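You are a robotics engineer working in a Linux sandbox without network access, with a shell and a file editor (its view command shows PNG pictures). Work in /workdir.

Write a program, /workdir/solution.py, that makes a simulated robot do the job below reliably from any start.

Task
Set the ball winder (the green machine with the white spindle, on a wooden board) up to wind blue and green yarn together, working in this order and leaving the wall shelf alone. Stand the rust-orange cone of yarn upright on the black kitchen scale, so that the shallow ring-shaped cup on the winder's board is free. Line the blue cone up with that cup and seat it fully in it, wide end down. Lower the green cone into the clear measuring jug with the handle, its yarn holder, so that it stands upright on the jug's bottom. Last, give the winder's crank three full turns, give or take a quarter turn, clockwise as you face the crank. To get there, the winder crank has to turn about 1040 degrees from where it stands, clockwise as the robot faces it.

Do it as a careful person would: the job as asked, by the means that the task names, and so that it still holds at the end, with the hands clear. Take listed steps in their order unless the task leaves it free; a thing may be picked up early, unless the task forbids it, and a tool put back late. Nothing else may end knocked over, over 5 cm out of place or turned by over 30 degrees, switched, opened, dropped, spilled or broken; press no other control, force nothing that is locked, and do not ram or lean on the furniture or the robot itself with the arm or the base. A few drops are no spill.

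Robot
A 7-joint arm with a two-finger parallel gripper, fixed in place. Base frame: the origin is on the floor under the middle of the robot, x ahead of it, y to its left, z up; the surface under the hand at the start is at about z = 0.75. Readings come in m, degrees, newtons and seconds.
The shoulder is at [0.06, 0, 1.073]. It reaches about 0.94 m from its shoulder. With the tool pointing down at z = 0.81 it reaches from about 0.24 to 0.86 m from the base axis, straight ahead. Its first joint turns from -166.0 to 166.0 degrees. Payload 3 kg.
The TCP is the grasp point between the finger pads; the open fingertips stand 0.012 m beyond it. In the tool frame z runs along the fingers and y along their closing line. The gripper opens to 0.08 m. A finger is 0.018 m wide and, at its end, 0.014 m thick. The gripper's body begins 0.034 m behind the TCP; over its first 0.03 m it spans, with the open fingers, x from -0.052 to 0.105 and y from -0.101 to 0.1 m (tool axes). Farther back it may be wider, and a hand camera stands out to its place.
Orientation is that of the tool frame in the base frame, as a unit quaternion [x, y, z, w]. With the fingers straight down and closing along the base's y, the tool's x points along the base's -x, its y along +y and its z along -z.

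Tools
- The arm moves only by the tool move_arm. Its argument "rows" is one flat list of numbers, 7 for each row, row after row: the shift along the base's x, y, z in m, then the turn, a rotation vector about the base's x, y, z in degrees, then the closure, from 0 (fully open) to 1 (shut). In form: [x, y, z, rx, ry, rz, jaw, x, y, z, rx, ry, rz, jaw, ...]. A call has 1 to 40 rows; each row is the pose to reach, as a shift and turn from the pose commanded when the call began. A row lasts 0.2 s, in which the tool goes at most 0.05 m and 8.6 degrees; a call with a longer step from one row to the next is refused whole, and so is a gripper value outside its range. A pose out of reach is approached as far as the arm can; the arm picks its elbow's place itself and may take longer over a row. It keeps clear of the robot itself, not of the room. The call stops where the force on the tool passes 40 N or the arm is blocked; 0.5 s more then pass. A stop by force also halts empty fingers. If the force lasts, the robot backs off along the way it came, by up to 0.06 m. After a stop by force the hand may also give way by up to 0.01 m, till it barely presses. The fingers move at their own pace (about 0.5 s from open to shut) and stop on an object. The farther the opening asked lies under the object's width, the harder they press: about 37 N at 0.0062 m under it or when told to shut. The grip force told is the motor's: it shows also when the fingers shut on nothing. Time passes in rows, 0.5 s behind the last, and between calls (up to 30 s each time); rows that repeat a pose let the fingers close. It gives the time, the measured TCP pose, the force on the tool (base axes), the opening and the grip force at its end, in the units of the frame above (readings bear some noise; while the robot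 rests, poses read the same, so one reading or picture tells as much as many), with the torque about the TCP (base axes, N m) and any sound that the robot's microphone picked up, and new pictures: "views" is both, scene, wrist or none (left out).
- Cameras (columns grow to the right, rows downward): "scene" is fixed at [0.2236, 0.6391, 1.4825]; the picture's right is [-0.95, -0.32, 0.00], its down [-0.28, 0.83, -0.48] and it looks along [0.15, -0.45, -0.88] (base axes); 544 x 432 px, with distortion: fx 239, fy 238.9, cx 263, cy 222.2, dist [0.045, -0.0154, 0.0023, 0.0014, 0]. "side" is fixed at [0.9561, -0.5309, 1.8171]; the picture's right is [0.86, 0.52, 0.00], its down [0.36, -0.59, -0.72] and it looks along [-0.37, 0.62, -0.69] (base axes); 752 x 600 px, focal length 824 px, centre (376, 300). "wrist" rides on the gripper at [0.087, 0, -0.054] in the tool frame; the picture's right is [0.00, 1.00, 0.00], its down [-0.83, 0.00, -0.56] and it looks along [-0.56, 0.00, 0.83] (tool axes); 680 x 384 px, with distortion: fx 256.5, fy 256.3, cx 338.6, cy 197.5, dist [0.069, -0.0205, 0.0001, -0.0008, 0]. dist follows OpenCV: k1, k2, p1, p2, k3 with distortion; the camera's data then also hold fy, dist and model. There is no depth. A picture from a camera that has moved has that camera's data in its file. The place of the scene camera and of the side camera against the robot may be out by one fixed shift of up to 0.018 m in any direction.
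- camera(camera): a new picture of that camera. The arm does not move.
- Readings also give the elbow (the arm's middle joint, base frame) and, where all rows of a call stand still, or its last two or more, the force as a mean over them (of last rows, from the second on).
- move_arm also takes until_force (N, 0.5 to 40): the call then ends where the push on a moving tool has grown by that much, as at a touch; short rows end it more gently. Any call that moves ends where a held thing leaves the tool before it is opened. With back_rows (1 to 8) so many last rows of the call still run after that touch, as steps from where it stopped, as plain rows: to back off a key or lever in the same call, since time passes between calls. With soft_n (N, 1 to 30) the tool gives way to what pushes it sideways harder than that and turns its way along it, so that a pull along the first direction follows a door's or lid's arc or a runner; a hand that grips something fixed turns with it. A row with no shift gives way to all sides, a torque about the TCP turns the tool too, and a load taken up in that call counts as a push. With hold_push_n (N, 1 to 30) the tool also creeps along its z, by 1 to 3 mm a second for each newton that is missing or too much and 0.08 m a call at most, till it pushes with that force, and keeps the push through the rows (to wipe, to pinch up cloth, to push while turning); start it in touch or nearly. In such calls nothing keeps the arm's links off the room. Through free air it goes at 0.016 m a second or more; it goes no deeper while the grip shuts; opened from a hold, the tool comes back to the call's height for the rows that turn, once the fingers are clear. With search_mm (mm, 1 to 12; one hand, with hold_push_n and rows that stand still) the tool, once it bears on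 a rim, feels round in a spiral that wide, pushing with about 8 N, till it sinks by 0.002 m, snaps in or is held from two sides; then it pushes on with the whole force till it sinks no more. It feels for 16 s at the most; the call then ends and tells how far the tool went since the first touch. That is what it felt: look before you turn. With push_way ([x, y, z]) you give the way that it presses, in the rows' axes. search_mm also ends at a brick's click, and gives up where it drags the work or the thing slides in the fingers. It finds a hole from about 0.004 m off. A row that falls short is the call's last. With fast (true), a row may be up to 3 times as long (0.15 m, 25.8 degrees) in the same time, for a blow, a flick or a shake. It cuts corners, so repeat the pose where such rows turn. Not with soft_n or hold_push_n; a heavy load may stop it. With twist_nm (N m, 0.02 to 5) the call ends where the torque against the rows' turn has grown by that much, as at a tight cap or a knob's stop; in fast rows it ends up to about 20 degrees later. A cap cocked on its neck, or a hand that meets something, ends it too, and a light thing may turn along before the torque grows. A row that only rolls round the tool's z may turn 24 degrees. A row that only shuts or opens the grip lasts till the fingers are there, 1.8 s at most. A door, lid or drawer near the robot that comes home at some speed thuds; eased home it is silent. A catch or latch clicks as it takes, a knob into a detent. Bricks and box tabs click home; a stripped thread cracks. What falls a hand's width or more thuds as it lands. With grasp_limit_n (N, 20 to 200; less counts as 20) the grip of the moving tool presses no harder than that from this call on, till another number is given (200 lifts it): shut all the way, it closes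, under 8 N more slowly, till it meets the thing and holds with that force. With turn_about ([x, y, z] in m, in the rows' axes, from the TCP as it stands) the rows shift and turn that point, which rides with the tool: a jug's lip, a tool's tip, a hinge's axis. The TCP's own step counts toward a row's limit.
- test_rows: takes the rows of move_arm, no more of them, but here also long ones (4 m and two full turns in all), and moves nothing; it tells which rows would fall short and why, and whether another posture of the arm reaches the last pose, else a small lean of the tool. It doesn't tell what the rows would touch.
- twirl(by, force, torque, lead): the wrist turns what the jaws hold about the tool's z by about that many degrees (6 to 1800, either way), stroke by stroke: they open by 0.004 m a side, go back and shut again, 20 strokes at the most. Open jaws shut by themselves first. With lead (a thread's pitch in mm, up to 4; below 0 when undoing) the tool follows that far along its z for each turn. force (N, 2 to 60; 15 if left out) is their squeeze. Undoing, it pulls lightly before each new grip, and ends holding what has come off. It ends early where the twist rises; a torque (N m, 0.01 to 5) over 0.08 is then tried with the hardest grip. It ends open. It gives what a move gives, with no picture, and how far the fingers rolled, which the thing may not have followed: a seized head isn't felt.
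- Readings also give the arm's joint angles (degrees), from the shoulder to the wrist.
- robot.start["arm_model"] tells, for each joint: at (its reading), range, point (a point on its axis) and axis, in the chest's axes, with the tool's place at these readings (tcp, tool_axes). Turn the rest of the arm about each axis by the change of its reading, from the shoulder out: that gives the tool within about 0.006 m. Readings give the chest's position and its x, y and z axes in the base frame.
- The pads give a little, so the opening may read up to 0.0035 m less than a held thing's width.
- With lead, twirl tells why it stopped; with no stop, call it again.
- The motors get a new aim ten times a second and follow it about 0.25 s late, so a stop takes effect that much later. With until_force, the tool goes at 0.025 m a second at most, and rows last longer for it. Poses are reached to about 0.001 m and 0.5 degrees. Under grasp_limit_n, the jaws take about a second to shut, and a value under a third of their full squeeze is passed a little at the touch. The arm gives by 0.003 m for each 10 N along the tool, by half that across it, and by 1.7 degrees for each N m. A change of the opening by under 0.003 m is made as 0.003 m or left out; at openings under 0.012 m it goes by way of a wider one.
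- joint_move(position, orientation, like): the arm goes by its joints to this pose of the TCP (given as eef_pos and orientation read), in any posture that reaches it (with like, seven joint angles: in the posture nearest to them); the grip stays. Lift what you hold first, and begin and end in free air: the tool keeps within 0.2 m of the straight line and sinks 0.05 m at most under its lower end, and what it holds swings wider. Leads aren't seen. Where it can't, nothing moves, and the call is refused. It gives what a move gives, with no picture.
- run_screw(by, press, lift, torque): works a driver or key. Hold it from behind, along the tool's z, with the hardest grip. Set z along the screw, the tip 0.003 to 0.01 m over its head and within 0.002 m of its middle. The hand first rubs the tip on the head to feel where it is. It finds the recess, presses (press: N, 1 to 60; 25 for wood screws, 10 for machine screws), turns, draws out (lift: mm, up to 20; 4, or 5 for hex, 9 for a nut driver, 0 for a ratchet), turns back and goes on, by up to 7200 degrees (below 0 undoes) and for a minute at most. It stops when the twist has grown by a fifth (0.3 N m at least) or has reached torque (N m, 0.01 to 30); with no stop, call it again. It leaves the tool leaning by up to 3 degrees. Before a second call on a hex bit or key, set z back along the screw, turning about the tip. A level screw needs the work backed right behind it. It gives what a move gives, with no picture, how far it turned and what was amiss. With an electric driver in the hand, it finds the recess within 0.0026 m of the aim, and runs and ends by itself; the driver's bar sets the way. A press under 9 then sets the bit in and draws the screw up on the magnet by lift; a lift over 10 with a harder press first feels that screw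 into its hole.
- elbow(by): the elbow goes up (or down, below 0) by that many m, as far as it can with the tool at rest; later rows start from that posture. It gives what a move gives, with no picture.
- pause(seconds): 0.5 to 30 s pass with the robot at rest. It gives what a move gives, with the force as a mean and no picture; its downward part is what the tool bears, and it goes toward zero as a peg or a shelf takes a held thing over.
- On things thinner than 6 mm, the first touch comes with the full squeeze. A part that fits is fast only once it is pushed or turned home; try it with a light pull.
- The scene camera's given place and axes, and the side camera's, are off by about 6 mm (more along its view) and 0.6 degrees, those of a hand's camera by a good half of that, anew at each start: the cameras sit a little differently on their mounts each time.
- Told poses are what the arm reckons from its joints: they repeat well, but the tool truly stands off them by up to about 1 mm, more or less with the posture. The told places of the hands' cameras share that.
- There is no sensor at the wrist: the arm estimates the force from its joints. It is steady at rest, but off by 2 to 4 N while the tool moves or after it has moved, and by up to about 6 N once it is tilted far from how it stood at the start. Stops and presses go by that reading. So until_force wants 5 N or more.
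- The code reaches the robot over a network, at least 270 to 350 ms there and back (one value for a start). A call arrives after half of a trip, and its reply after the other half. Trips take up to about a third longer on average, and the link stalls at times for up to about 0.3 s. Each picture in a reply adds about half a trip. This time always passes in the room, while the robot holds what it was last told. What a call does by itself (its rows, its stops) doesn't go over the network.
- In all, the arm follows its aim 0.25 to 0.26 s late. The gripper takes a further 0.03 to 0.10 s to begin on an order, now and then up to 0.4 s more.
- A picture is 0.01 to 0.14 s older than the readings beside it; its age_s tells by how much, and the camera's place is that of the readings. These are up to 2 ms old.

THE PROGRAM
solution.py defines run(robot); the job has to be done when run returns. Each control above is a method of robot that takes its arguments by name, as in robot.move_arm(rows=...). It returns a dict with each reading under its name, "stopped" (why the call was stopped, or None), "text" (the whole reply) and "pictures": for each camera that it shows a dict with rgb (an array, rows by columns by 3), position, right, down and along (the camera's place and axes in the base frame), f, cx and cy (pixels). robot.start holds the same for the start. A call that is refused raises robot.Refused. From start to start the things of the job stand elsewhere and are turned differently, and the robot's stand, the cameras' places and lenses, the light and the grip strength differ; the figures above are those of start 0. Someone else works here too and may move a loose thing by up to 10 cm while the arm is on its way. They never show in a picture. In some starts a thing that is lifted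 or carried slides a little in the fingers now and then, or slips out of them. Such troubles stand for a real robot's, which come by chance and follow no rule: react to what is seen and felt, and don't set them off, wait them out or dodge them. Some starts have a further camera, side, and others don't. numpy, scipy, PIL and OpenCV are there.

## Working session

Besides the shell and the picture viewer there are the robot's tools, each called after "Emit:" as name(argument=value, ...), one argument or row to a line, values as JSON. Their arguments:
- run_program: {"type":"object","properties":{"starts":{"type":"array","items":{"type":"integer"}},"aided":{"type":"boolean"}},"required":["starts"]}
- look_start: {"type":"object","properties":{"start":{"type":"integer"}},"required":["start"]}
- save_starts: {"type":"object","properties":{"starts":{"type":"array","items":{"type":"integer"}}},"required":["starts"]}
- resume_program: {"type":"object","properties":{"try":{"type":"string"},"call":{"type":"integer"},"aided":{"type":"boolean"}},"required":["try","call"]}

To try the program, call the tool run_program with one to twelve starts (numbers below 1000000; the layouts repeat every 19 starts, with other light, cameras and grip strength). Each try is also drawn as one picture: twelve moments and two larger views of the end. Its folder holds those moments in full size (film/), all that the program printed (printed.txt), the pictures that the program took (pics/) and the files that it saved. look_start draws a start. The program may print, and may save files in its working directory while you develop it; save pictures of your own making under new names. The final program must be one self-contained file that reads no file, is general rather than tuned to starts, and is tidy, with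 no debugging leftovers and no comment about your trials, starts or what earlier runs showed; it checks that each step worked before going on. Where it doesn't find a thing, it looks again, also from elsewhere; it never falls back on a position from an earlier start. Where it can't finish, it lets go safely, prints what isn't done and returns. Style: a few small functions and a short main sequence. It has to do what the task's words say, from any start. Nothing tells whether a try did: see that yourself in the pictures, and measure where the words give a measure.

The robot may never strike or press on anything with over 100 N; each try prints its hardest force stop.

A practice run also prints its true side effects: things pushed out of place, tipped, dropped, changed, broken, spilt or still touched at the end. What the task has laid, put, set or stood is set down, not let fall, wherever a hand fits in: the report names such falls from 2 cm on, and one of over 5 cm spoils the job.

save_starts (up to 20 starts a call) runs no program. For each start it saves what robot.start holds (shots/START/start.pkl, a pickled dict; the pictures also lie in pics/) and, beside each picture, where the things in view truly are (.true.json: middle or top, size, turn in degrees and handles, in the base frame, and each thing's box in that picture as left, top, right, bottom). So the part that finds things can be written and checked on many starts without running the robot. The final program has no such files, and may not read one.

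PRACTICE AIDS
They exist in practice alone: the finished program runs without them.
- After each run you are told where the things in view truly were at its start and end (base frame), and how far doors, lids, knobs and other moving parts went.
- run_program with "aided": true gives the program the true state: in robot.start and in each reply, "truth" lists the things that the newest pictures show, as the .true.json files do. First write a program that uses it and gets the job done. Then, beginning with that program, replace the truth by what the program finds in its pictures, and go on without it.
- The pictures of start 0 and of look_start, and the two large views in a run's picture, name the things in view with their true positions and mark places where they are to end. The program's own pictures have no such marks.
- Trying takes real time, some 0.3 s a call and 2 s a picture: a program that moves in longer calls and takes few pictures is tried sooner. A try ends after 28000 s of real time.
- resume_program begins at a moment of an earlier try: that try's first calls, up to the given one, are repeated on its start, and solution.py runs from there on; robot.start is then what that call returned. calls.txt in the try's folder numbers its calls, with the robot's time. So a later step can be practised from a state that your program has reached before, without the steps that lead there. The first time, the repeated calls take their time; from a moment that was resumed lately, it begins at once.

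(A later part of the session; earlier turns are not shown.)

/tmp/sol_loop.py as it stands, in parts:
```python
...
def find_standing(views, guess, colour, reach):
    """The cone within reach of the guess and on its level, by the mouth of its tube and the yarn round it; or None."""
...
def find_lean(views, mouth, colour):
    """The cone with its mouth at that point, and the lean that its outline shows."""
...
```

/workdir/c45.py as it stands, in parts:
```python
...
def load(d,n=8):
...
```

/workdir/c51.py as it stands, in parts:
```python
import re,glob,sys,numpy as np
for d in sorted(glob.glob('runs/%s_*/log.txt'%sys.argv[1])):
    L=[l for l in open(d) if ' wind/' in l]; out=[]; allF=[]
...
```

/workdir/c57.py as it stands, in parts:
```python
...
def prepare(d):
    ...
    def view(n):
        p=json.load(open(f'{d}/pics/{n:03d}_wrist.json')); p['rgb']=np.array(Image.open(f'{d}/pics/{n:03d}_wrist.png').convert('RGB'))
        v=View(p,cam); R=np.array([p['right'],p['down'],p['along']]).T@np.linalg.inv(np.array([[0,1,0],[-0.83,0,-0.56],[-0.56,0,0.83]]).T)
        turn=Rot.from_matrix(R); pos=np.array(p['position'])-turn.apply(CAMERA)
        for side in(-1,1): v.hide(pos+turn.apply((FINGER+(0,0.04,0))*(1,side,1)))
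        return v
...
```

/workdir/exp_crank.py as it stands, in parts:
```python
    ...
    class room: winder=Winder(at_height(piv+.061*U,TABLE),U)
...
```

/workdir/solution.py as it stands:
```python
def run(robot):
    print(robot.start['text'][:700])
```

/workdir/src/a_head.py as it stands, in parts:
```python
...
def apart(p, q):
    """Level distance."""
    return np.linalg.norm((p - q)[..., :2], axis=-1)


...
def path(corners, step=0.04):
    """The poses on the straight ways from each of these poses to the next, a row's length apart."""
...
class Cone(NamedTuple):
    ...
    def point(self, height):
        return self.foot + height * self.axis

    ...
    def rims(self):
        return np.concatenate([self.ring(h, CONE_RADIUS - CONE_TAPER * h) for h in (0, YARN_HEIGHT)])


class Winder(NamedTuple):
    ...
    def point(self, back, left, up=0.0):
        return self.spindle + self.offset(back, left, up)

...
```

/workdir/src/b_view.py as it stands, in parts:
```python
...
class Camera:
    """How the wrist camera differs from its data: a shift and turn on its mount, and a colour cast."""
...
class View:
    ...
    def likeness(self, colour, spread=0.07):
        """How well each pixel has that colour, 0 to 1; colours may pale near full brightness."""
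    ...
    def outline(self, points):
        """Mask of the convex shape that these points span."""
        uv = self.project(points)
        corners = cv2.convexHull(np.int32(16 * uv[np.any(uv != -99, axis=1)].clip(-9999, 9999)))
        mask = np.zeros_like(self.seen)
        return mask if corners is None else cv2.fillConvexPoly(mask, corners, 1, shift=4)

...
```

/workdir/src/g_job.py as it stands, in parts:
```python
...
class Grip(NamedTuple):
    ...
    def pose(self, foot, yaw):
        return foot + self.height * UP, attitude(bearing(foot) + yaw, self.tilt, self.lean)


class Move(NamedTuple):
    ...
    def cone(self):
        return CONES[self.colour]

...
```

Emit:
resume_program(
  try="061_start30032",
  call=170,
)

```text
start 30032: the program ran to its end; ended at 348 s after 0 calls; force stops 0; side effects: cone green is still touched; picture: runs/065_start30032/film.png
truly, at the start (base frame, m): cone of yarn middle [0.835, -0.28, 0.825], turned -90.0 degrees; kitchen scale pan top [0.658, 0.28, 0.768], turned -90.0 degrees; cone of yarn middle [0.449, -0.189, 0.809], turned 25.0 degrees; cone cup of the ball winder top [0.835, -0.28, 0.766], turned -90.0 degrees; cone of yarn middle [0.359, -0.037, 0.809], turned -95.0 degrees; dye jug top [0.332, 0.213, 0.754], turned -90.0 degrees; winder crank middle [0.576, -0.299, 0.83], turned to 40.0 degrees (shut 0.0, open 360.0); index card middle [0.565, 0.07, 0.75], turned -90.0 degrees; counter key middle [0.55, -0.168, 0.807], slid to -0.0 (shut 0.0, open 0.005); ink pad middle [0.71, 0.08, 0.758], turned -90.0 degrees; number wheel middle [0.546, -0.146, 0.777], turned to -0.0 degrees (shut 0.0, open 360.0); kitchen scale tare button middle [0.554, 0.225, 0.769], slid to -0.0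 (shut 0.0, open 0.002); row counter middle [0.55, -0.15, 0.775], turned -90.0 degrees; stirring stick middle [0.765, -0.153, 1.235], turned -90.0 degrees; measuring jug middle [0.332, 0.198, 0.822], turned -90.0 degrees; rubber stamp middle [0.77, -0.04, 0.789], turned -90.0 degrees
truly, at the end (base frame, m): cone of yarn middle [0.657, 0.28, 0.827], turned -48.0 degrees; kitchen scale pan top [0.658, 0.28, 0.768], turned -90.0 degrees; cone of yarn middle [0.829, -0.277, 0.825], turned 75.0 degrees; cone cup of the ball winder top [0.835, -0.28, 0.766], turned -90.0 degrees; cone of yarn middle [0.333, 0.213, 0.994], turned -45.0 degrees; dye jug top [0.332, 0.213, 0.754], turned -90.0 degrees; winder crank middle [0.576, -0.299, 0.83], turned to 40.0 degrees (shut 0.0, open 360.0); measuring jug middle [0.332, 0.198, 0.822], turned -90.0 degrees; sponge middle [0.32, 0.39, 0.766]; kitchen scale tare button middle [0.554, 0.225, 0.769], slid to -0.0 (shut 0.0, open 0.002); index card middle [0.565, 0.07, 0.75], turned -90.0 degrees; kitchen scale middle [0.64, 0.28, 0.759], turned -90.0 degrees; lock of wool middle [0.34, 0.53, 0.76], turned -90.0 degrees; wire drum brush middle [0.41, 0.555, 0.761], turned -90.0 degrees; lock of wool middle [0.285, 0.53, 0.76], turned -90.0 degrees
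truly, parts that move: winder crank turns from 0 (shut) to 360 (open) degrees: 40 at the start, 40 to 40 on the way, 40 at the end; counter key slides from 0 (shut) to 5 (open) mm: -0 at the start, -0 to -0 on the way, -0 at the end; number wheel turns from 0 (shut) to 360 (open) degrees: -0 at the start, -0 to -0 on the way, -0 at the end; kitchen scale tare button slides from 0 (shut) to 2 (open) mm: -0 at the start, -0 to -0 on the way, -0 at the end; winder spindle turns from 0 (shut) to 360 (open) degrees: 200 at the start, 200 to 200 on the way, 200 at the end; yellow weft row slides from 0 (shut) to 90 (open) mm: 60 at the start, 60 to 60 on the way, 60 at the end; button box lid turns from 0 (shut) to 100 (open) degrees: -0 at the start, -0 to -0 on the way, -0 at the end
clock: 348.1
eef_pos: [0.3327, 0.2126, 1.0443]
orientation: [-0.325, 0.946, -0.001, -0.001]
wrist_force: [0.1, -0.8, -0.2]
mean force: [-0.23, -0.81, -0.43]
wrist_torque: [0.08, -0.11, 0.03]
gripper_width: 0.0493
grip_force: 29.9
joint angles: [22.3, -36.1, 15.2, 155.9, 10.2, 59.8, -8.4]
elbow: [-0.061, -0.0259, 1.375]
joints allow a turn about the tool's z of: [110.0, -260.0]
chest position: [-0.0, 0.0, 1.073]
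chest axes: [[1.0, 0.0, 0.0], [0.0, 1.0, 0.0], [0.0, 0.0, 1.0]]
```

Emit:
resume_program(
  try="061_start30032",
  call=190,
)

```text
start 30032: the program ran to its end; ended at 385 s after 0 calls; force stops 0; side effects: dye jug tipped; dye jug was pushed out of place; dye jug is still touched; picture: runs/066_start30032/film.png
truly, at the start (base frame, m): cone of yarn middle [0.835, -0.28, 0.825], turned -90.0 degrees; kitchen scale pan top [0.658, 0.28, 0.768], turned -90.0 degrees; cone of yarn middle [0.449, -0.189, 0.809], turned 25.0 degrees; cone cup of the ball winder top [0.835, -0.28, 0.766], turned -90.0 degrees; cone of yarn middle [0.359, -0.037, 0.809], turned -95.0 degrees; dye jug top [0.332, 0.213, 0.754], turned -90.0 degrees; winder crank middle [0.576, -0.299, 0.83], turned to 40.0 degrees (shut 0.0, open 360.0); index card middle [0.565, 0.07, 0.75], turned -90.0 degrees; counter key middle [0.55, -0.168, 0.807], slid to -0.0 (shut 0.0, open 0.005); ink pad middle [0.71, 0.08, 0.758], turned -90.0 degrees; number wheel middle [0.546, -0.146, 0.777], turned to -0.0 degrees (shut 0.0, open 360.0); kitchen scale tare button middle [0.554, 0.225, 0.769], slid to -0.0 (shut 0.0, open 0.002); row counter middle [0.55, -0.15, 0.775], turned -90.0 degrees; stirring stick middle [0.765, -0.153, 1.235], turned -90.0 degrees; measuring jug middle [0.332, 0.198, 0.822], turned -90.0 degrees; rubber stamp middle [0.77, -0.04, 0.789], turned -90.0 degrees
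truly, at the end (base frame, m): cone of yarn middle [0.657, 0.28, 0.827], turned -48.0 degrees; kitchen scale pan top [0.658, 0.28, 0.768], turned -90.0 degrees; cone of yarn middle [0.829, -0.277, 0.825], turned 75.0 degrees; cone cup of the ball winder top [0.835, -0.28, 0.766], turned -90.0 degrees; cone of yarn middle [0.188, 0.126, 0.776], turned -77.0 degrees; dye jug top [0.261, 0.178, 0.801], turned -54.0 degrees; winder crank middle [0.576, -0.299, 0.83], turned to 40.0 degrees (shut 0.0, open 360.0); measuring jug middle [0.214, 0.126, 0.797], turned -54.0 degrees; sponge middle [0.32, 0.39, 0.766]; kitchen scale tare button middle [0.554, 0.225, 0.769], slid to -0.0 (shut 0.0, open 0.002); index card middle [0.565, 0.07, 0.75], turned -90.0 degrees; kitchen scale middle [0.64, 0.28, 0.759], turned -90.0 degrees; lock of wool middle [0.34, 0.53, 0.76], turned -90.0 degrees; lock of wool middle [0.285, 0.53, 0.76], turned -90.0 degrees; wire drum brush middle [0.41, 0.555, 0.761], turned -90.0 degrees
truly, parts that move: winder crank turns from 0 (shut) to 360 (open) degrees: 40 at the start, 40 to 40 on the way, 40 at the end; counter key slides from 0 (shut) to 5 (open) mm: -0 at the start, -0 to -0 on the way, -0 at the end; number wheel turns from 0 (shut) to 360 (open) degrees: -0 at the start, -0 to -0 on the way, -0 at the end; kitchen scale tare button slides from 0 (shut) to 2 (open) mm: -0 at the start, -0 to -0 on the way, -0 at the end; winder spindle turns from 0 (shut) to 360 (open) degrees: 200 at the start, 200 to 200 on the way, 200 at the end
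clock: 384.7
eef_pos: [0.3319, 0.2133, 1.0441]
orientation: [-0.324, 0.946, -0.001, -0.001]
wrist_force: [-0.1, -1.4, 0.7]
mean force: [-0.47, -1.45, 0.85]
wrist_torque: [0.1, -0.1, -0.01]
gripper_width: 0.0
grip_force: 28.8
joint angles: [44.3, -35.1, -6.0, 156.1, -4.1, 59.1, 3.8]
elbow: [-0.016, -0.0859, 1.379]
joints allow a turn about the tool's z of: [140.0, -260.0]
chest position: [-0.0, 0.0, 1.073]
chest axes: [[1.0, 0.0, 0.0], [0.0, 1.0, 0.0], [0.0, 0.0, 1.0]]
```

Emit:
resume_program(
  try="063_start30032",
  call=191,
)

```text
start 30032: the program ran to its end; ended at 388 s after 0 calls; force stops 0; side effects: dye jug tipped; dye jug was pushed out of place; dye jug is still touched; picture: runs/067_start30032/film.png
truly, at the start (base frame, m): cone of yarn middle [0.835, -0.28, 0.825], turned -90.0 degrees; kitchen scale pan top [0.658, 0.28, 0.768], turned -90.0 degrees; cone of yarn middle [0.449, -0.189, 0.809], turned 25.0 degrees; cone cup of the ball winder top [0.835, -0.28, 0.766], turned -90.0 degrees; cone of yarn middle [0.359, -0.037, 0.809], turned -95.0 degrees; dye jug top [0.332, 0.213, 0.754], turned -90.0 degrees; winder crank middle [0.576, -0.299, 0.83], turned to 40.0 degrees (shut 0.0, open 360.0); index card middle [0.565, 0.07, 0.75], turned -90.0 degrees; counter key middle [0.55, -0.168, 0.807], slid to -0.0 (shut 0.0, open 0.005); ink pad middle [0.71, 0.08, 0.758], turned -90.0 degrees; number wheel middle [0.546, -0.146, 0.777], turned to -0.0 degrees (shut 0.0, open 360.0); kitchen scale tare button middle [0.554, 0.225, 0.769], slid to -0.0 (shut 0.0, open 0.002); row counter middle [0.55, -0.15, 0.775], turned -90.0 degrees; stirring stick middle [0.765, -0.153, 1.235], turned -90.0 degrees; measuring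 jug middle [0.332, 0.198, 0.822], turned -90.0 degrees; rubber stamp middle [0.77, -0.04, 0.789], turned -90.0 degrees
truly, at the end (base frame, m): cone of yarn middle [0.657, 0.28, 0.827], turned -48.0 degrees; cone of yarn middle [0.829, -0.277, 0.825], turned 75.0 degrees; cone cup of the ball winder top [0.835, -0.28, 0.766], turned -90.0 degrees; cone of yarn middle [0.187, 0.125, 0.776], turned -77.0 degrees; dye jug top [0.26, 0.177, 0.801], turned -54.0 degrees; winder crank middle [0.576, -0.299, 0.83], turned to 40.0 degrees (shut 0.0, open 360.0); sponge middle [0.32, 0.39, 0.766]; lock of wool middle [0.285, 0.53, 0.76], turned -90.0 degrees; measuring jug middle [0.213, 0.125, 0.797], turned -54.0 degrees; lock of wool middle [0.34, 0.53, 0.76], turned -90.0 degrees; wire drum brush middle [0.41, 0.555, 0.761], turned -90.0 degrees
truly, parts that move: winder crank turns from 0 (shut) to 360 (open) degrees: 40 at the start, 40 to 40 on the way, 40 at the end; counter key slides from 0 (shut) to 5 (open) mm: -0 at the start, -0 to -0 on the way, -0 at the end; number wheel turns from 0 (shut) to 360 (open) degrees: -0 at the start, -0 to -0 on the way, -0 at the end; kitchen scale tare button slides from 0 (shut) to 2 (open) mm: -0 at the start, -0 to -0 on the way, -0 at the end
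clock: 387.7
eef_pos: [0.2526, 0.3699, 1.1175]
orientation: [-0.507, 0.811, -0.033, -0.289]
wrist_force: [-2.1, -1.1, 0.4]
mean force: [-2.02, -1.07, 0.09]
wrist_torque: [0.06, -0.31, -0.03]
gripper_width: 0.0
grip_force: 28.8
joint angles: [57.1, -3.8, -0.1, 114.4, 10.4, 101.7, -7.8]
elbow: [0.093, 0.0521, 1.394]
joints allow a turn about the tool's z of: [120.0, -200.0]
chest position: [-0.0, 0.0, 1.073]
chest axes: [[1.0, 0.0, 0.0], [0.0, 1.0, 0.0], [0.0, 0.0, 1.0]]
```

```bash
cd /workdir && cp v/cand_061.py solution.py; grep -H "stopped" runs/*/log.txt | grep -v "held thing left" | grep -v "set_down\|let_go\|wind\|pick\|release" | sed 's/runs\///; s/\/log.txt//' | cut -c1-260 | tail -30; echo; grep -h -o "stopped in row [0-9]*: [a-zA-Z ,0-9.]*" runs/*/log.txt | sed 's/row [0-9]*//; s/[0-9.]\+/N/g' | sort | uniq -c
```

```text
016_start10:236 t579 move_ 2  [0.494, -0.299, 0.857] r0.53 tw162 ti-33 w 0.0515 F [-1.0, 0.5, -3.8] q [5, 24, -33, 148, 12, -18, -162] stopped in row 1: the force on the tool changed by as much as was asked; the com 
016_start10:279 t684 move_ 2  [0.495, -0.58, 0.842] r0.73 tw190 ti-33 w 0.0538 F [1.2, 1.0, -1.9] q [-69, 43, 14, 107, -19, 0, -180] stopped in row 2: the force on the tool changed by as much as was asked; the com 
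016_start10:288 t706 move_ 2  [0.494, -0.3, 0.841] r0.53 tw161 ti-33 w 0.0538 F [1.4, 0.0, -0.6] q [2, 26, -31, 147, 9, -19, -159] stopped in row 1: the force on the tool changed by as much as was asked; the com 
016_start10:298 t730 move_ 2  [0.495, -0.58, 0.843] r0.73 tw198 ti-33 w 0.0538 F [-1.5, 1.1, 0.3] q [-80, 46, 26, 105, -26, 3, -186] stopped in row 1: the force on the tool changed by as much as was asked; the com 
016_start10:324 t799 move_ 3  [0.495, -0.58, 0.843] r0.72 tw194 ti-33 w 0.0538 F [0.0, 0.1, -3.1] q [-73, 44, 18, 106, -18, 1, -186] stopped in row 2: the force on the tool changed by as much as was asked; the com 
016_start10:333 t823 move_ 3  [0.494, -0.3, 0.842] r0.53 tw161 ti-33 w 0.0535 F [-0.1, 0.5, -2.7] q [6, 27, -37, 148, 0, -19, -150] stopped in row 2: the force on the tool changed by as much as was asked; the com 
016_start10:352 t873 move_ 3  [0.494, -0.301, 0.841] r0.53 tw165 ti-33 w 0.0535 F [0.4, -0.6, -0.7] q [3, 27, -35, 148, -5, -21, -150] stopped in row 2: the force on the tool changed by as much as was asked; the com 
016_start10:362 t898 move_ 3  [0.496, -0.579, 0.843] r0.72 tw198 ti-33 w 0.0535 F [0.3, 0.5, -1.2] q [-79, 46, 25, 106, -24, 3, -188] stopped in row 2: the force on the tool changed by as much as was asked; the com 
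020_start4:86 t196 move_ 22 put_aside/move_cone [0.786, 0.462, 0.967] r0.86 tw190 ti-33 w 0.0495 F [-1.3, 2.0, -3.5] q [5, 62, 45, 64, -47, 37, -172] stopped in row 4: the arm was blocked (hand on something outside); the commanded 
021_start14:218 t478 move_ 3 put_aside/move_cone [0.34, -0.285, 0.876] r0.40 tw30 ti-34 w 0.0446 F [-0.5, -0.8, -1.3] q [-35, 12, -5, 134, -13, 66, -16] stopped in row 3: the force on the tool passed its limit at 40 N (the readings a 
021_start9:189 t393 move_ 2 rise/move_cone [0.693, 0.446, 0.932] r0.77 tw39 ti14 w 0.08 F [2.6, 0.9, 1.8] q [33, 44, 0, 77, 13, 49, -49] stopped in row 2: the arm was blocked; the commanded pose is now the measured on 
021_start9:190 t395 move_ 10 travel/move_to/look_down [0.687, 0.442, 0.934] r0.77 tw39 ti14 w 0.08 F [1.7, -0.2, 0.6] q [33, 42, 0, 79, 13, 49, -48] stopped in row 3: the arm was blocked; the commanded pose is now the measured on 
021_start9:221 t462 move_ 10 travel/move_to/look_down [0.689, 0.444, 0.932] r0.77 tw39 ti14 w 0.08 F [2.0, 1.0, 1.4] q [32, 43, 2, 78, 11, 50, -47] stopped in row 2: the arm was blocked (hand on something outside); the commanded 
039_start2015:17 t227 move_ 17 put_aside/move_cone/blue_into_cup [0.387, -0.522, 0.873] r0.62 tw121 ti-79 w 0.0522 F [-5.4, -0.8, -0.7] q [24, 83, -72, 123, -18, 19, -61] stopped in row 16: the arm was blocked; the commanded pose is now the measured o 
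041_start30002:91 t225 move_ 8 withdraw/move_to/look_down [0.375, -0.508, 0.944] r0.60 tw-0 ti-16 w 0.08 F [0.6, 0.5, -1.5] q [-29, 30, -34, 100, 16, 72, -10] stopped in row 6: the arm was blocked; the commanded pose is now the measured on 
041_start30002:93 t228 move_ 6 withdraw/move_to/look_down [0.372, -0.504, 0.947] r0.59 tw-0 ti-17 w 0.08 F [-0.1, 1.1, -0.8] q [-29, 29, -34, 100, 15, 74, -10] stopped in row 4: the arm was blocked; the commanded pose is now the measured on 
041_start30002:95 t230 move_ 6 withdraw/move_to/look_down [0.369, -0.5, 0.949] r0.59 tw-0 ti-18 w 0.08 F [-0.1, 0.0, -1.7] q [-28, 29, -34, 100, 15, 75, -10] stopped in row 4: the arm was blocked (hand on something outside); the commanded 
041_start30002:97 t233 move_ 6 withdraw/move_to/look_down [0.366, -0.496, 0.952] r0.58 tw-0 ti-19 w 0.08 F [-0.7, -0.2, -1.8] q [-28, 29, -34, 100, 14, 76, -9] stopped in row 4: the arm was blocked (hand on something outside); the commanded 
041_start30002:100 t239 move_ 6 withdraw/move_to/look_down [0.36, -0.489, 0.956] r0.57 tw-0 ti-21 w 0.08 F [-0.1, -0.2, -1.3] q [-28, 28, -35, 100, 14, 78, -9] stopped in row 4: the arm was blocked (hand on something outside); the commanded 
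041_start30002:102 t242 move_ 6 withdraw/move_to/look_down [0.357, -0.486, 0.958] r0.57 tw-0 ti-22 w 0.08 F [0.3, -0.4, -1.9] q [-28, 28, -35, 100, 13, 79, -9] stopped in row 4: the arm was blocked (hand on something outside); the commanded 
041_start30002:104 t244 move_ 6 withdraw/move_to/look_down [0.353, -0.481, 0.962] r0.56 tw-0 ti-23 w 0.08 F [1.3, -0.8, -0.8] q [-28, 27, -35, 100, 12, 81, -8] stopped in row 4: the arm was blocked (hand on something outside); the commanded 
041_start30002:106 t247 move_ 5 withdraw/move_to/look_down [0.35, -0.476, 0.966] r0.56 tw-0 ti-25 w 0.08 F [0.3, 0.1, -1.7] q [-28, 27, -35, 100, 12, 82, -8] stopped in row 4: the arm was blocked (hand on something outside); the commanded 
041_start30002:109 t253 move_ 5 withdraw/move_to/look_down [0.341, -0.465, 0.975] r0.54 tw-0 ti-28 w 0.08 F [-0.1, -1.0, -0.9] q [-28, 26, -35, 100, 10, 86, -7] stopped in row 4: the arm was blocked; the commanded pose is now the measured on 
041_start30002:111 t255 move_ 5 withdraw/move_to/look_down [0.338, -0.461, 0.983] r0.54 tw-0 ti-29 w 0.08 F [0.5, -1.2, -1.3] q [-28, 25, -35, 100, 10, 88, -7] stopped in row 4: the arm was blocked; the commanded pose is now the measured on 
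041_start30002:113 t258 move_ 5 withdraw/move_to/look_down [0.336, -0.458, 0.986] r0.54 tw-0 ti-29 w 0.08 F [-1.0, -1.7, -1.3] q [-28, 25, -35, 100, 10, 89, -7] stopped in row 4: the arm was blocked; the commanded pose is now the measured on 
041_start30002:115 t261 move_ 5 withdraw/move_to/look_down [0.334, -0.456, 0.992] r0.53 tw-0 ti-30 w 0.08 F [-0.8, -1.1, 0.7] q [-28, 24, -36, 100, 9, 90, -7] stopped in row 4: the arm was blocked; the commanded pose is now the measured on 
041_start30002:118 t266 move_ 5 withdraw/move_to/look_down [0.332, -0.454, 0.996] r0.53 tw-0 ti-31 w 0.08 F [-1.1, -1.4, -0.2] q [-27, 24, -36, 100, 9, 91, -7] stopped in row 4: the arm was blocked; the commanded pose is now the measured on 
041_start30002:148 t323 move_ 4 withdraw/move_to/look_down [0.37, -0.514, 1.026] r0.60 tw170 ti16 w 0.08 F [0.0, 0.4, -0.5] q [-58, 21, -3, 94, 3, 81, -172] stopped in row 4: the arm was blocked; the commanded pose is now the measured on 
041_start30002:161 t347 move_ 4 withdraw/move_to/look_down [0.37, -0.512, 1.018] r0.60 tw170 ti16 w 0.08 F [-0.3, 0.6, -1.2] q [-60, 21, 1, 96, 2, 79, -172] stopped in row 4: the arm was blocked; the commanded pose is now the measured on 
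041_start30003:176 t401 move_ 14 move_to/look_down/see_crank [0.658, -0.094, 0.788] r0.61 tw8 ti20 w 0.0299 F [2.2, 0.3, -2.5] q [-28, 36, 20, 121, 44, 11, -52] stopped in row 2: the force on the tool passed its limit at 40 N (the readings a 

     27 stopped in : the arm was blocked
     12 stopped in : the arm was blocked 
    399 stopped in : the force on the tool changed by as much as was asked
     16 stopped in : the force on the tool passed its limit at N N 
     86 stopped in : the held thing left the tool
```

```bash
cd /workdir && nproc && ls runs | sed 's/_start.*//' | uniq -c | tail -32 | tr '\n' ';' && cat > c70.py <<'E'
# lean read from upright blue cones in the cup, over saved tries
import sys,glob,json,pickle,os
os.environ['OMP_NUM_THREADS']='1'
from c57 import *
from multiprocessing import Pool
cv2.setNumThreads(1)
def one(d):
    try: room,view=prepare(d)
    except Exception as e: return d,[]
    fs=sorted(glob.glob(d+'/pics/*_wrist.json'))[9:]; ns=[int(os.path.basename(f)[:3]) for f in fs]
    P=[np.array(json.load(open(f))['position']) for f in fs]; cup=room.places['cup']; out=[]
    for i in range(len(ns)-1):
        if apart(P[i],cup)<0.1 and P[i][2]>1.02 and 0.07<apart(P[i],P[i+1])<0.2 and P[i+1][2]>1.0:
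            V=[view(ns[i]),view(ns[i+1])]; c=find_standing(V,cup,'blue',0.03)
            if c is not None: out.append((ns[i],V,c))
    if out: pickle.dump(out,open('lean/'+os.path.basename(d)+'.pkl','wb'))
    return d,[(n,round(find_lean(V,c.point(TUBE[0][0]),'blue').tilt,1)) for n,V,c in out]
if __name__=='__main__':
    os.makedirs('lean',exist_ok=True)
    ds=[d for d in sorted(glob.glob('runs/*')) if d[5:8] in sys.argv[1:]]
    with Pool(int(os.cpu_count())) as p:
        for d,r in p.imap(one,ds): print(d[5:],r,flush=True)
E
df -h /workdir | tail -1
```

```text
2
      1 036;      1 037;      1 038;      1 039;     10 040;      2 041;      1 042;      1 043;      1 044;      1 045;      1 046;      1 047;      1 048;      1 049;      1 050;      2 051;      1 052;      1 053;     10 054;      2 055;      1 056;      1 057;      1 058;     10 059;      3 060;     10 061;      1 062;      1 063;      1 064;      1 065;      1 066;      1 067;/dev/vda        252G   10G   72G  13% /
```

```bash
cd /workdir && timeout 570 python3 c70.py 040 054 059 060 061 062 2>&1 | tail -50
```

```text
multiprocessing.pool.RemoteTraceback: 
"""
Traceback (most recent call last):
  File "/workdir/c70.py", line 16, in one
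    if out: pickle.dump(out,open('lean/'+os.path.basename(d)+'.pkl','wb'))
            ~~~~~~~~~~~^^^^^^^^^^^^^^^^^^^^^^^^^^^^^^^^^^^^^^^^^^^^^^^^^^^
AttributeError: Can't get local object 'prepare.<locals>.Cam'
"""

The above exception was the direct cause of the following exception:

Traceback (most recent call last):
  File "/workdir/c70.py", line 22, in <module>
    for d,r in p.imap(one,ds): print(d[5:],r,flush=True)
               ~~~~~~^^^^^^^^
AttributeError: Can't get local object 'prepare.<locals>.Cam'
```

```bash
cd /workdir && python3 - <<'E'
s=open('c70.py').read()
s=s.replace("    if out: pickle","    for _,V,_ in out:\n        for v in V:\n            k=S.Camera(); k.mount,k.cast=v.camera.mount,v.camera.cast; v.camera=k\n    if out: pickle")
open('c70.py','w').write(s)
E
timeout 570 python3 c70.py 040 054 059 060 061 062 2>&1 | tail -50
```

```text
040_start30001 [(94, np.float64(1.6))]
040_start30002 [(93, np.float64(2.0))]
040_start30003 [(91, np.float64(1.0))]
040_start30004 [(90, np.float64(0.9))]
040_start30005 [(96, np.float64(2.2))]
040_start30006 [(163, np.float64(1.3))]
040_start30007 [(117, np.float64(0.5))]
040_start30008 [(91, np.float64(0.8))]
040_start30009 [(88, np.float64(0.4))]
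040_start30010 [(89, np.float64(0.6))]
054_start30011 [(118, np.float64(1.4))]
054_start30012 [(90, np.float64(0.6))]
054_start30013 [(98, np.float64(0.7))]
054_start30014 [(111, np.float64(0.4))]
054_start30015 [(95, np.float64(1.0))]
054_start30016 [(107, np.float64(0.7))]
054_start30017 [(143, np.float64(0.4))]
054_start30018 [(200, np.float64(0.9))]
054_start30019 []
054_start30020 [(92, np.float64(1.6))]
059_start30021 [(111, np.float64(1.5))]
059_start30022 [(138, np.float64(0.9))]
059_start30023 [(90, np.float64(0.7))]
059_start30024 [(86, np.float64(8.3)), (111, np.float64(1.0))]
059_start30025 [(93, np.float64(0.9))]
059_start30026 [(97, np.float64(0.9))]
059_start30027 [(89, np.float64(1.7))]
059_start30028 [(89, np.float64(0.4))]
059_start30029 [(108, np.float64(0.3))]
059_start30030 [(96, np.float64(0.9))]
060_start100 [(96, np.float64(0.5))]
060_start118 [(110, np.float64(0.5))]
060_start30028 [(93, np.float64(0.3))]
061_start30031 [(93, np.float64(2.1))]
061_start30032 [(152, np.float64(4.4)), (179, np.float64(1.6))]
061_start30033 [(99, np.float64(1.3))]
061_start30034 [(96, np.float64(1.6))]
061_start30035 [(122, np.float64(0.2))]
061_start30036 [(95, np.float64(0.1))]
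061_start30037 [(92, np.float64(0.5))]
061_start30038 [(95, np.float64(0.8))]
061_start30039 [(121, np.float64(1.4))]
061_start30040 [(96, np.float64(1.4))]
062_start30032 [(101, np.float64(4.1)), (130, np.float64(2.8))]
```

```bash
cd /workdir && cat > c71.py <<'E'
import glob,pickle,os,numpy as np
import solution as S
from solution import *
def variant(spread,gain):
    def yarn_cover(views, guess, colour):
        areas = [0.006 * (v.lens[0, 0] / np.linalg.norm(v.pose()[0] - guess)) ** 2 for v in views]
        yarn = [np.clip(gain * v.likeness(colour,spread) - 1, -1, 1) * v.seen / area for v, area in zip(views, areas)]
        return lambda cone: np.mean([np.vdot(image, v.outline(cone.rims())) for v, image in zip(views, yarn)])
    return yarn_cover
VAR=[(0.07,6),(0.085,6),(0.1,6),(0.12,6)]
rows=[]
for f in sorted(glob.glob('lean/*.pkl')):
    if not os.path.getsize(f): continue
    for n,V,c in pickle.load(open(f,'rb')):
        r=[]
        for var in VAR:
            S.yarn_cover=variant(*var); r.append(find_lean(V,c.point(TUBE[0][0]),'blue').tilt)
        rows.append(r)
        if max(r)>2: print(f[5:-4],n,np.round(r,1))
R=np.array(rows); R=R[R[:,0]<8]; print(R.mean(0).round(2),R.max(0).round(1))
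E
python3 c71.py; grep -n "lean" runs/0[3-5]*/log.txt | grep -v "  \. lean [0-3]\." | head -30
```

```text
040_start30005 96 [2.2 0.3 0.2 0.8]
059_start30024 86 [8.3 8.9 9.9 9.9]
061_start30031 93 [2.1 1.8 0.4 0.8]
061_start30032 152 [4.4 3.9 3.9 0.6]
062_start30032 101 [4.1 3.9 3.4 0.8]
062_start30032 130 [2.8 2.6 2.6 1.5]
[1.15 0.93 0.79 0.7 ] [4.4 3.9 3.9 1.7]
runs/041_start30002/log.txt:100:        . lean 4.31
runs/041_start30003/log.txt:158:        . lean 10.42
runs/041_start30003/log.txt:276:        . lean 11.58
runs/041_start30003/log.txt:297:        . lean 11.84
runs/051_start30002/log.txt:101:        . lean 7.44
runs/051_start30002/log.txt:164:        . lean 5.99
runs/052_start30002/log.txt:99:        . lean 5.22
runs/052_start30002/log.txt:159:        . lean 4.46
runs/055_start30018/log.txt:94:        . lean 15.36
runs/055_start30018/log.txt:145:        . lean 4.05
runs/057_start30003/log.txt:43:        . lean 11.51
runs/057_start30003/log.txt:104:        . lean 19.59
runs/057_start30003/log.txt:125:        . lean 22.68
runs/058_start30003/log.txt:85:        . lean 23.27
runs/058_start30003/log.txt:118:        . lean 21.78
runs/058_start30003/log.txt:151:        . lean 22.37
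runs/058_start30003/log.txt:184:        . lean 23.99
runs/058_start30003/log.txt:217:        . lean 21.69
runs/058_start30003/log.txt:250:        . lean 22.41
runs/058_start30003/log.txt:283:        . lean 24.19
runs/058_start30003/log.txt:316:        . lean 21.71
runs/058_start30003/log.txt:349:        . lean 22.09
runs/058_start30003/log.txt:382:        . lean 22.15
runs/058_start30003/log.txt:459:        . lean 23.36
runs/058_start30003/log.txt:492:        . lean 21.81
```

```bash
cd /workdir && rm -rf lean && cmp solution.py runs/061_start30031/solution.py && echo same
```

```text
same
```

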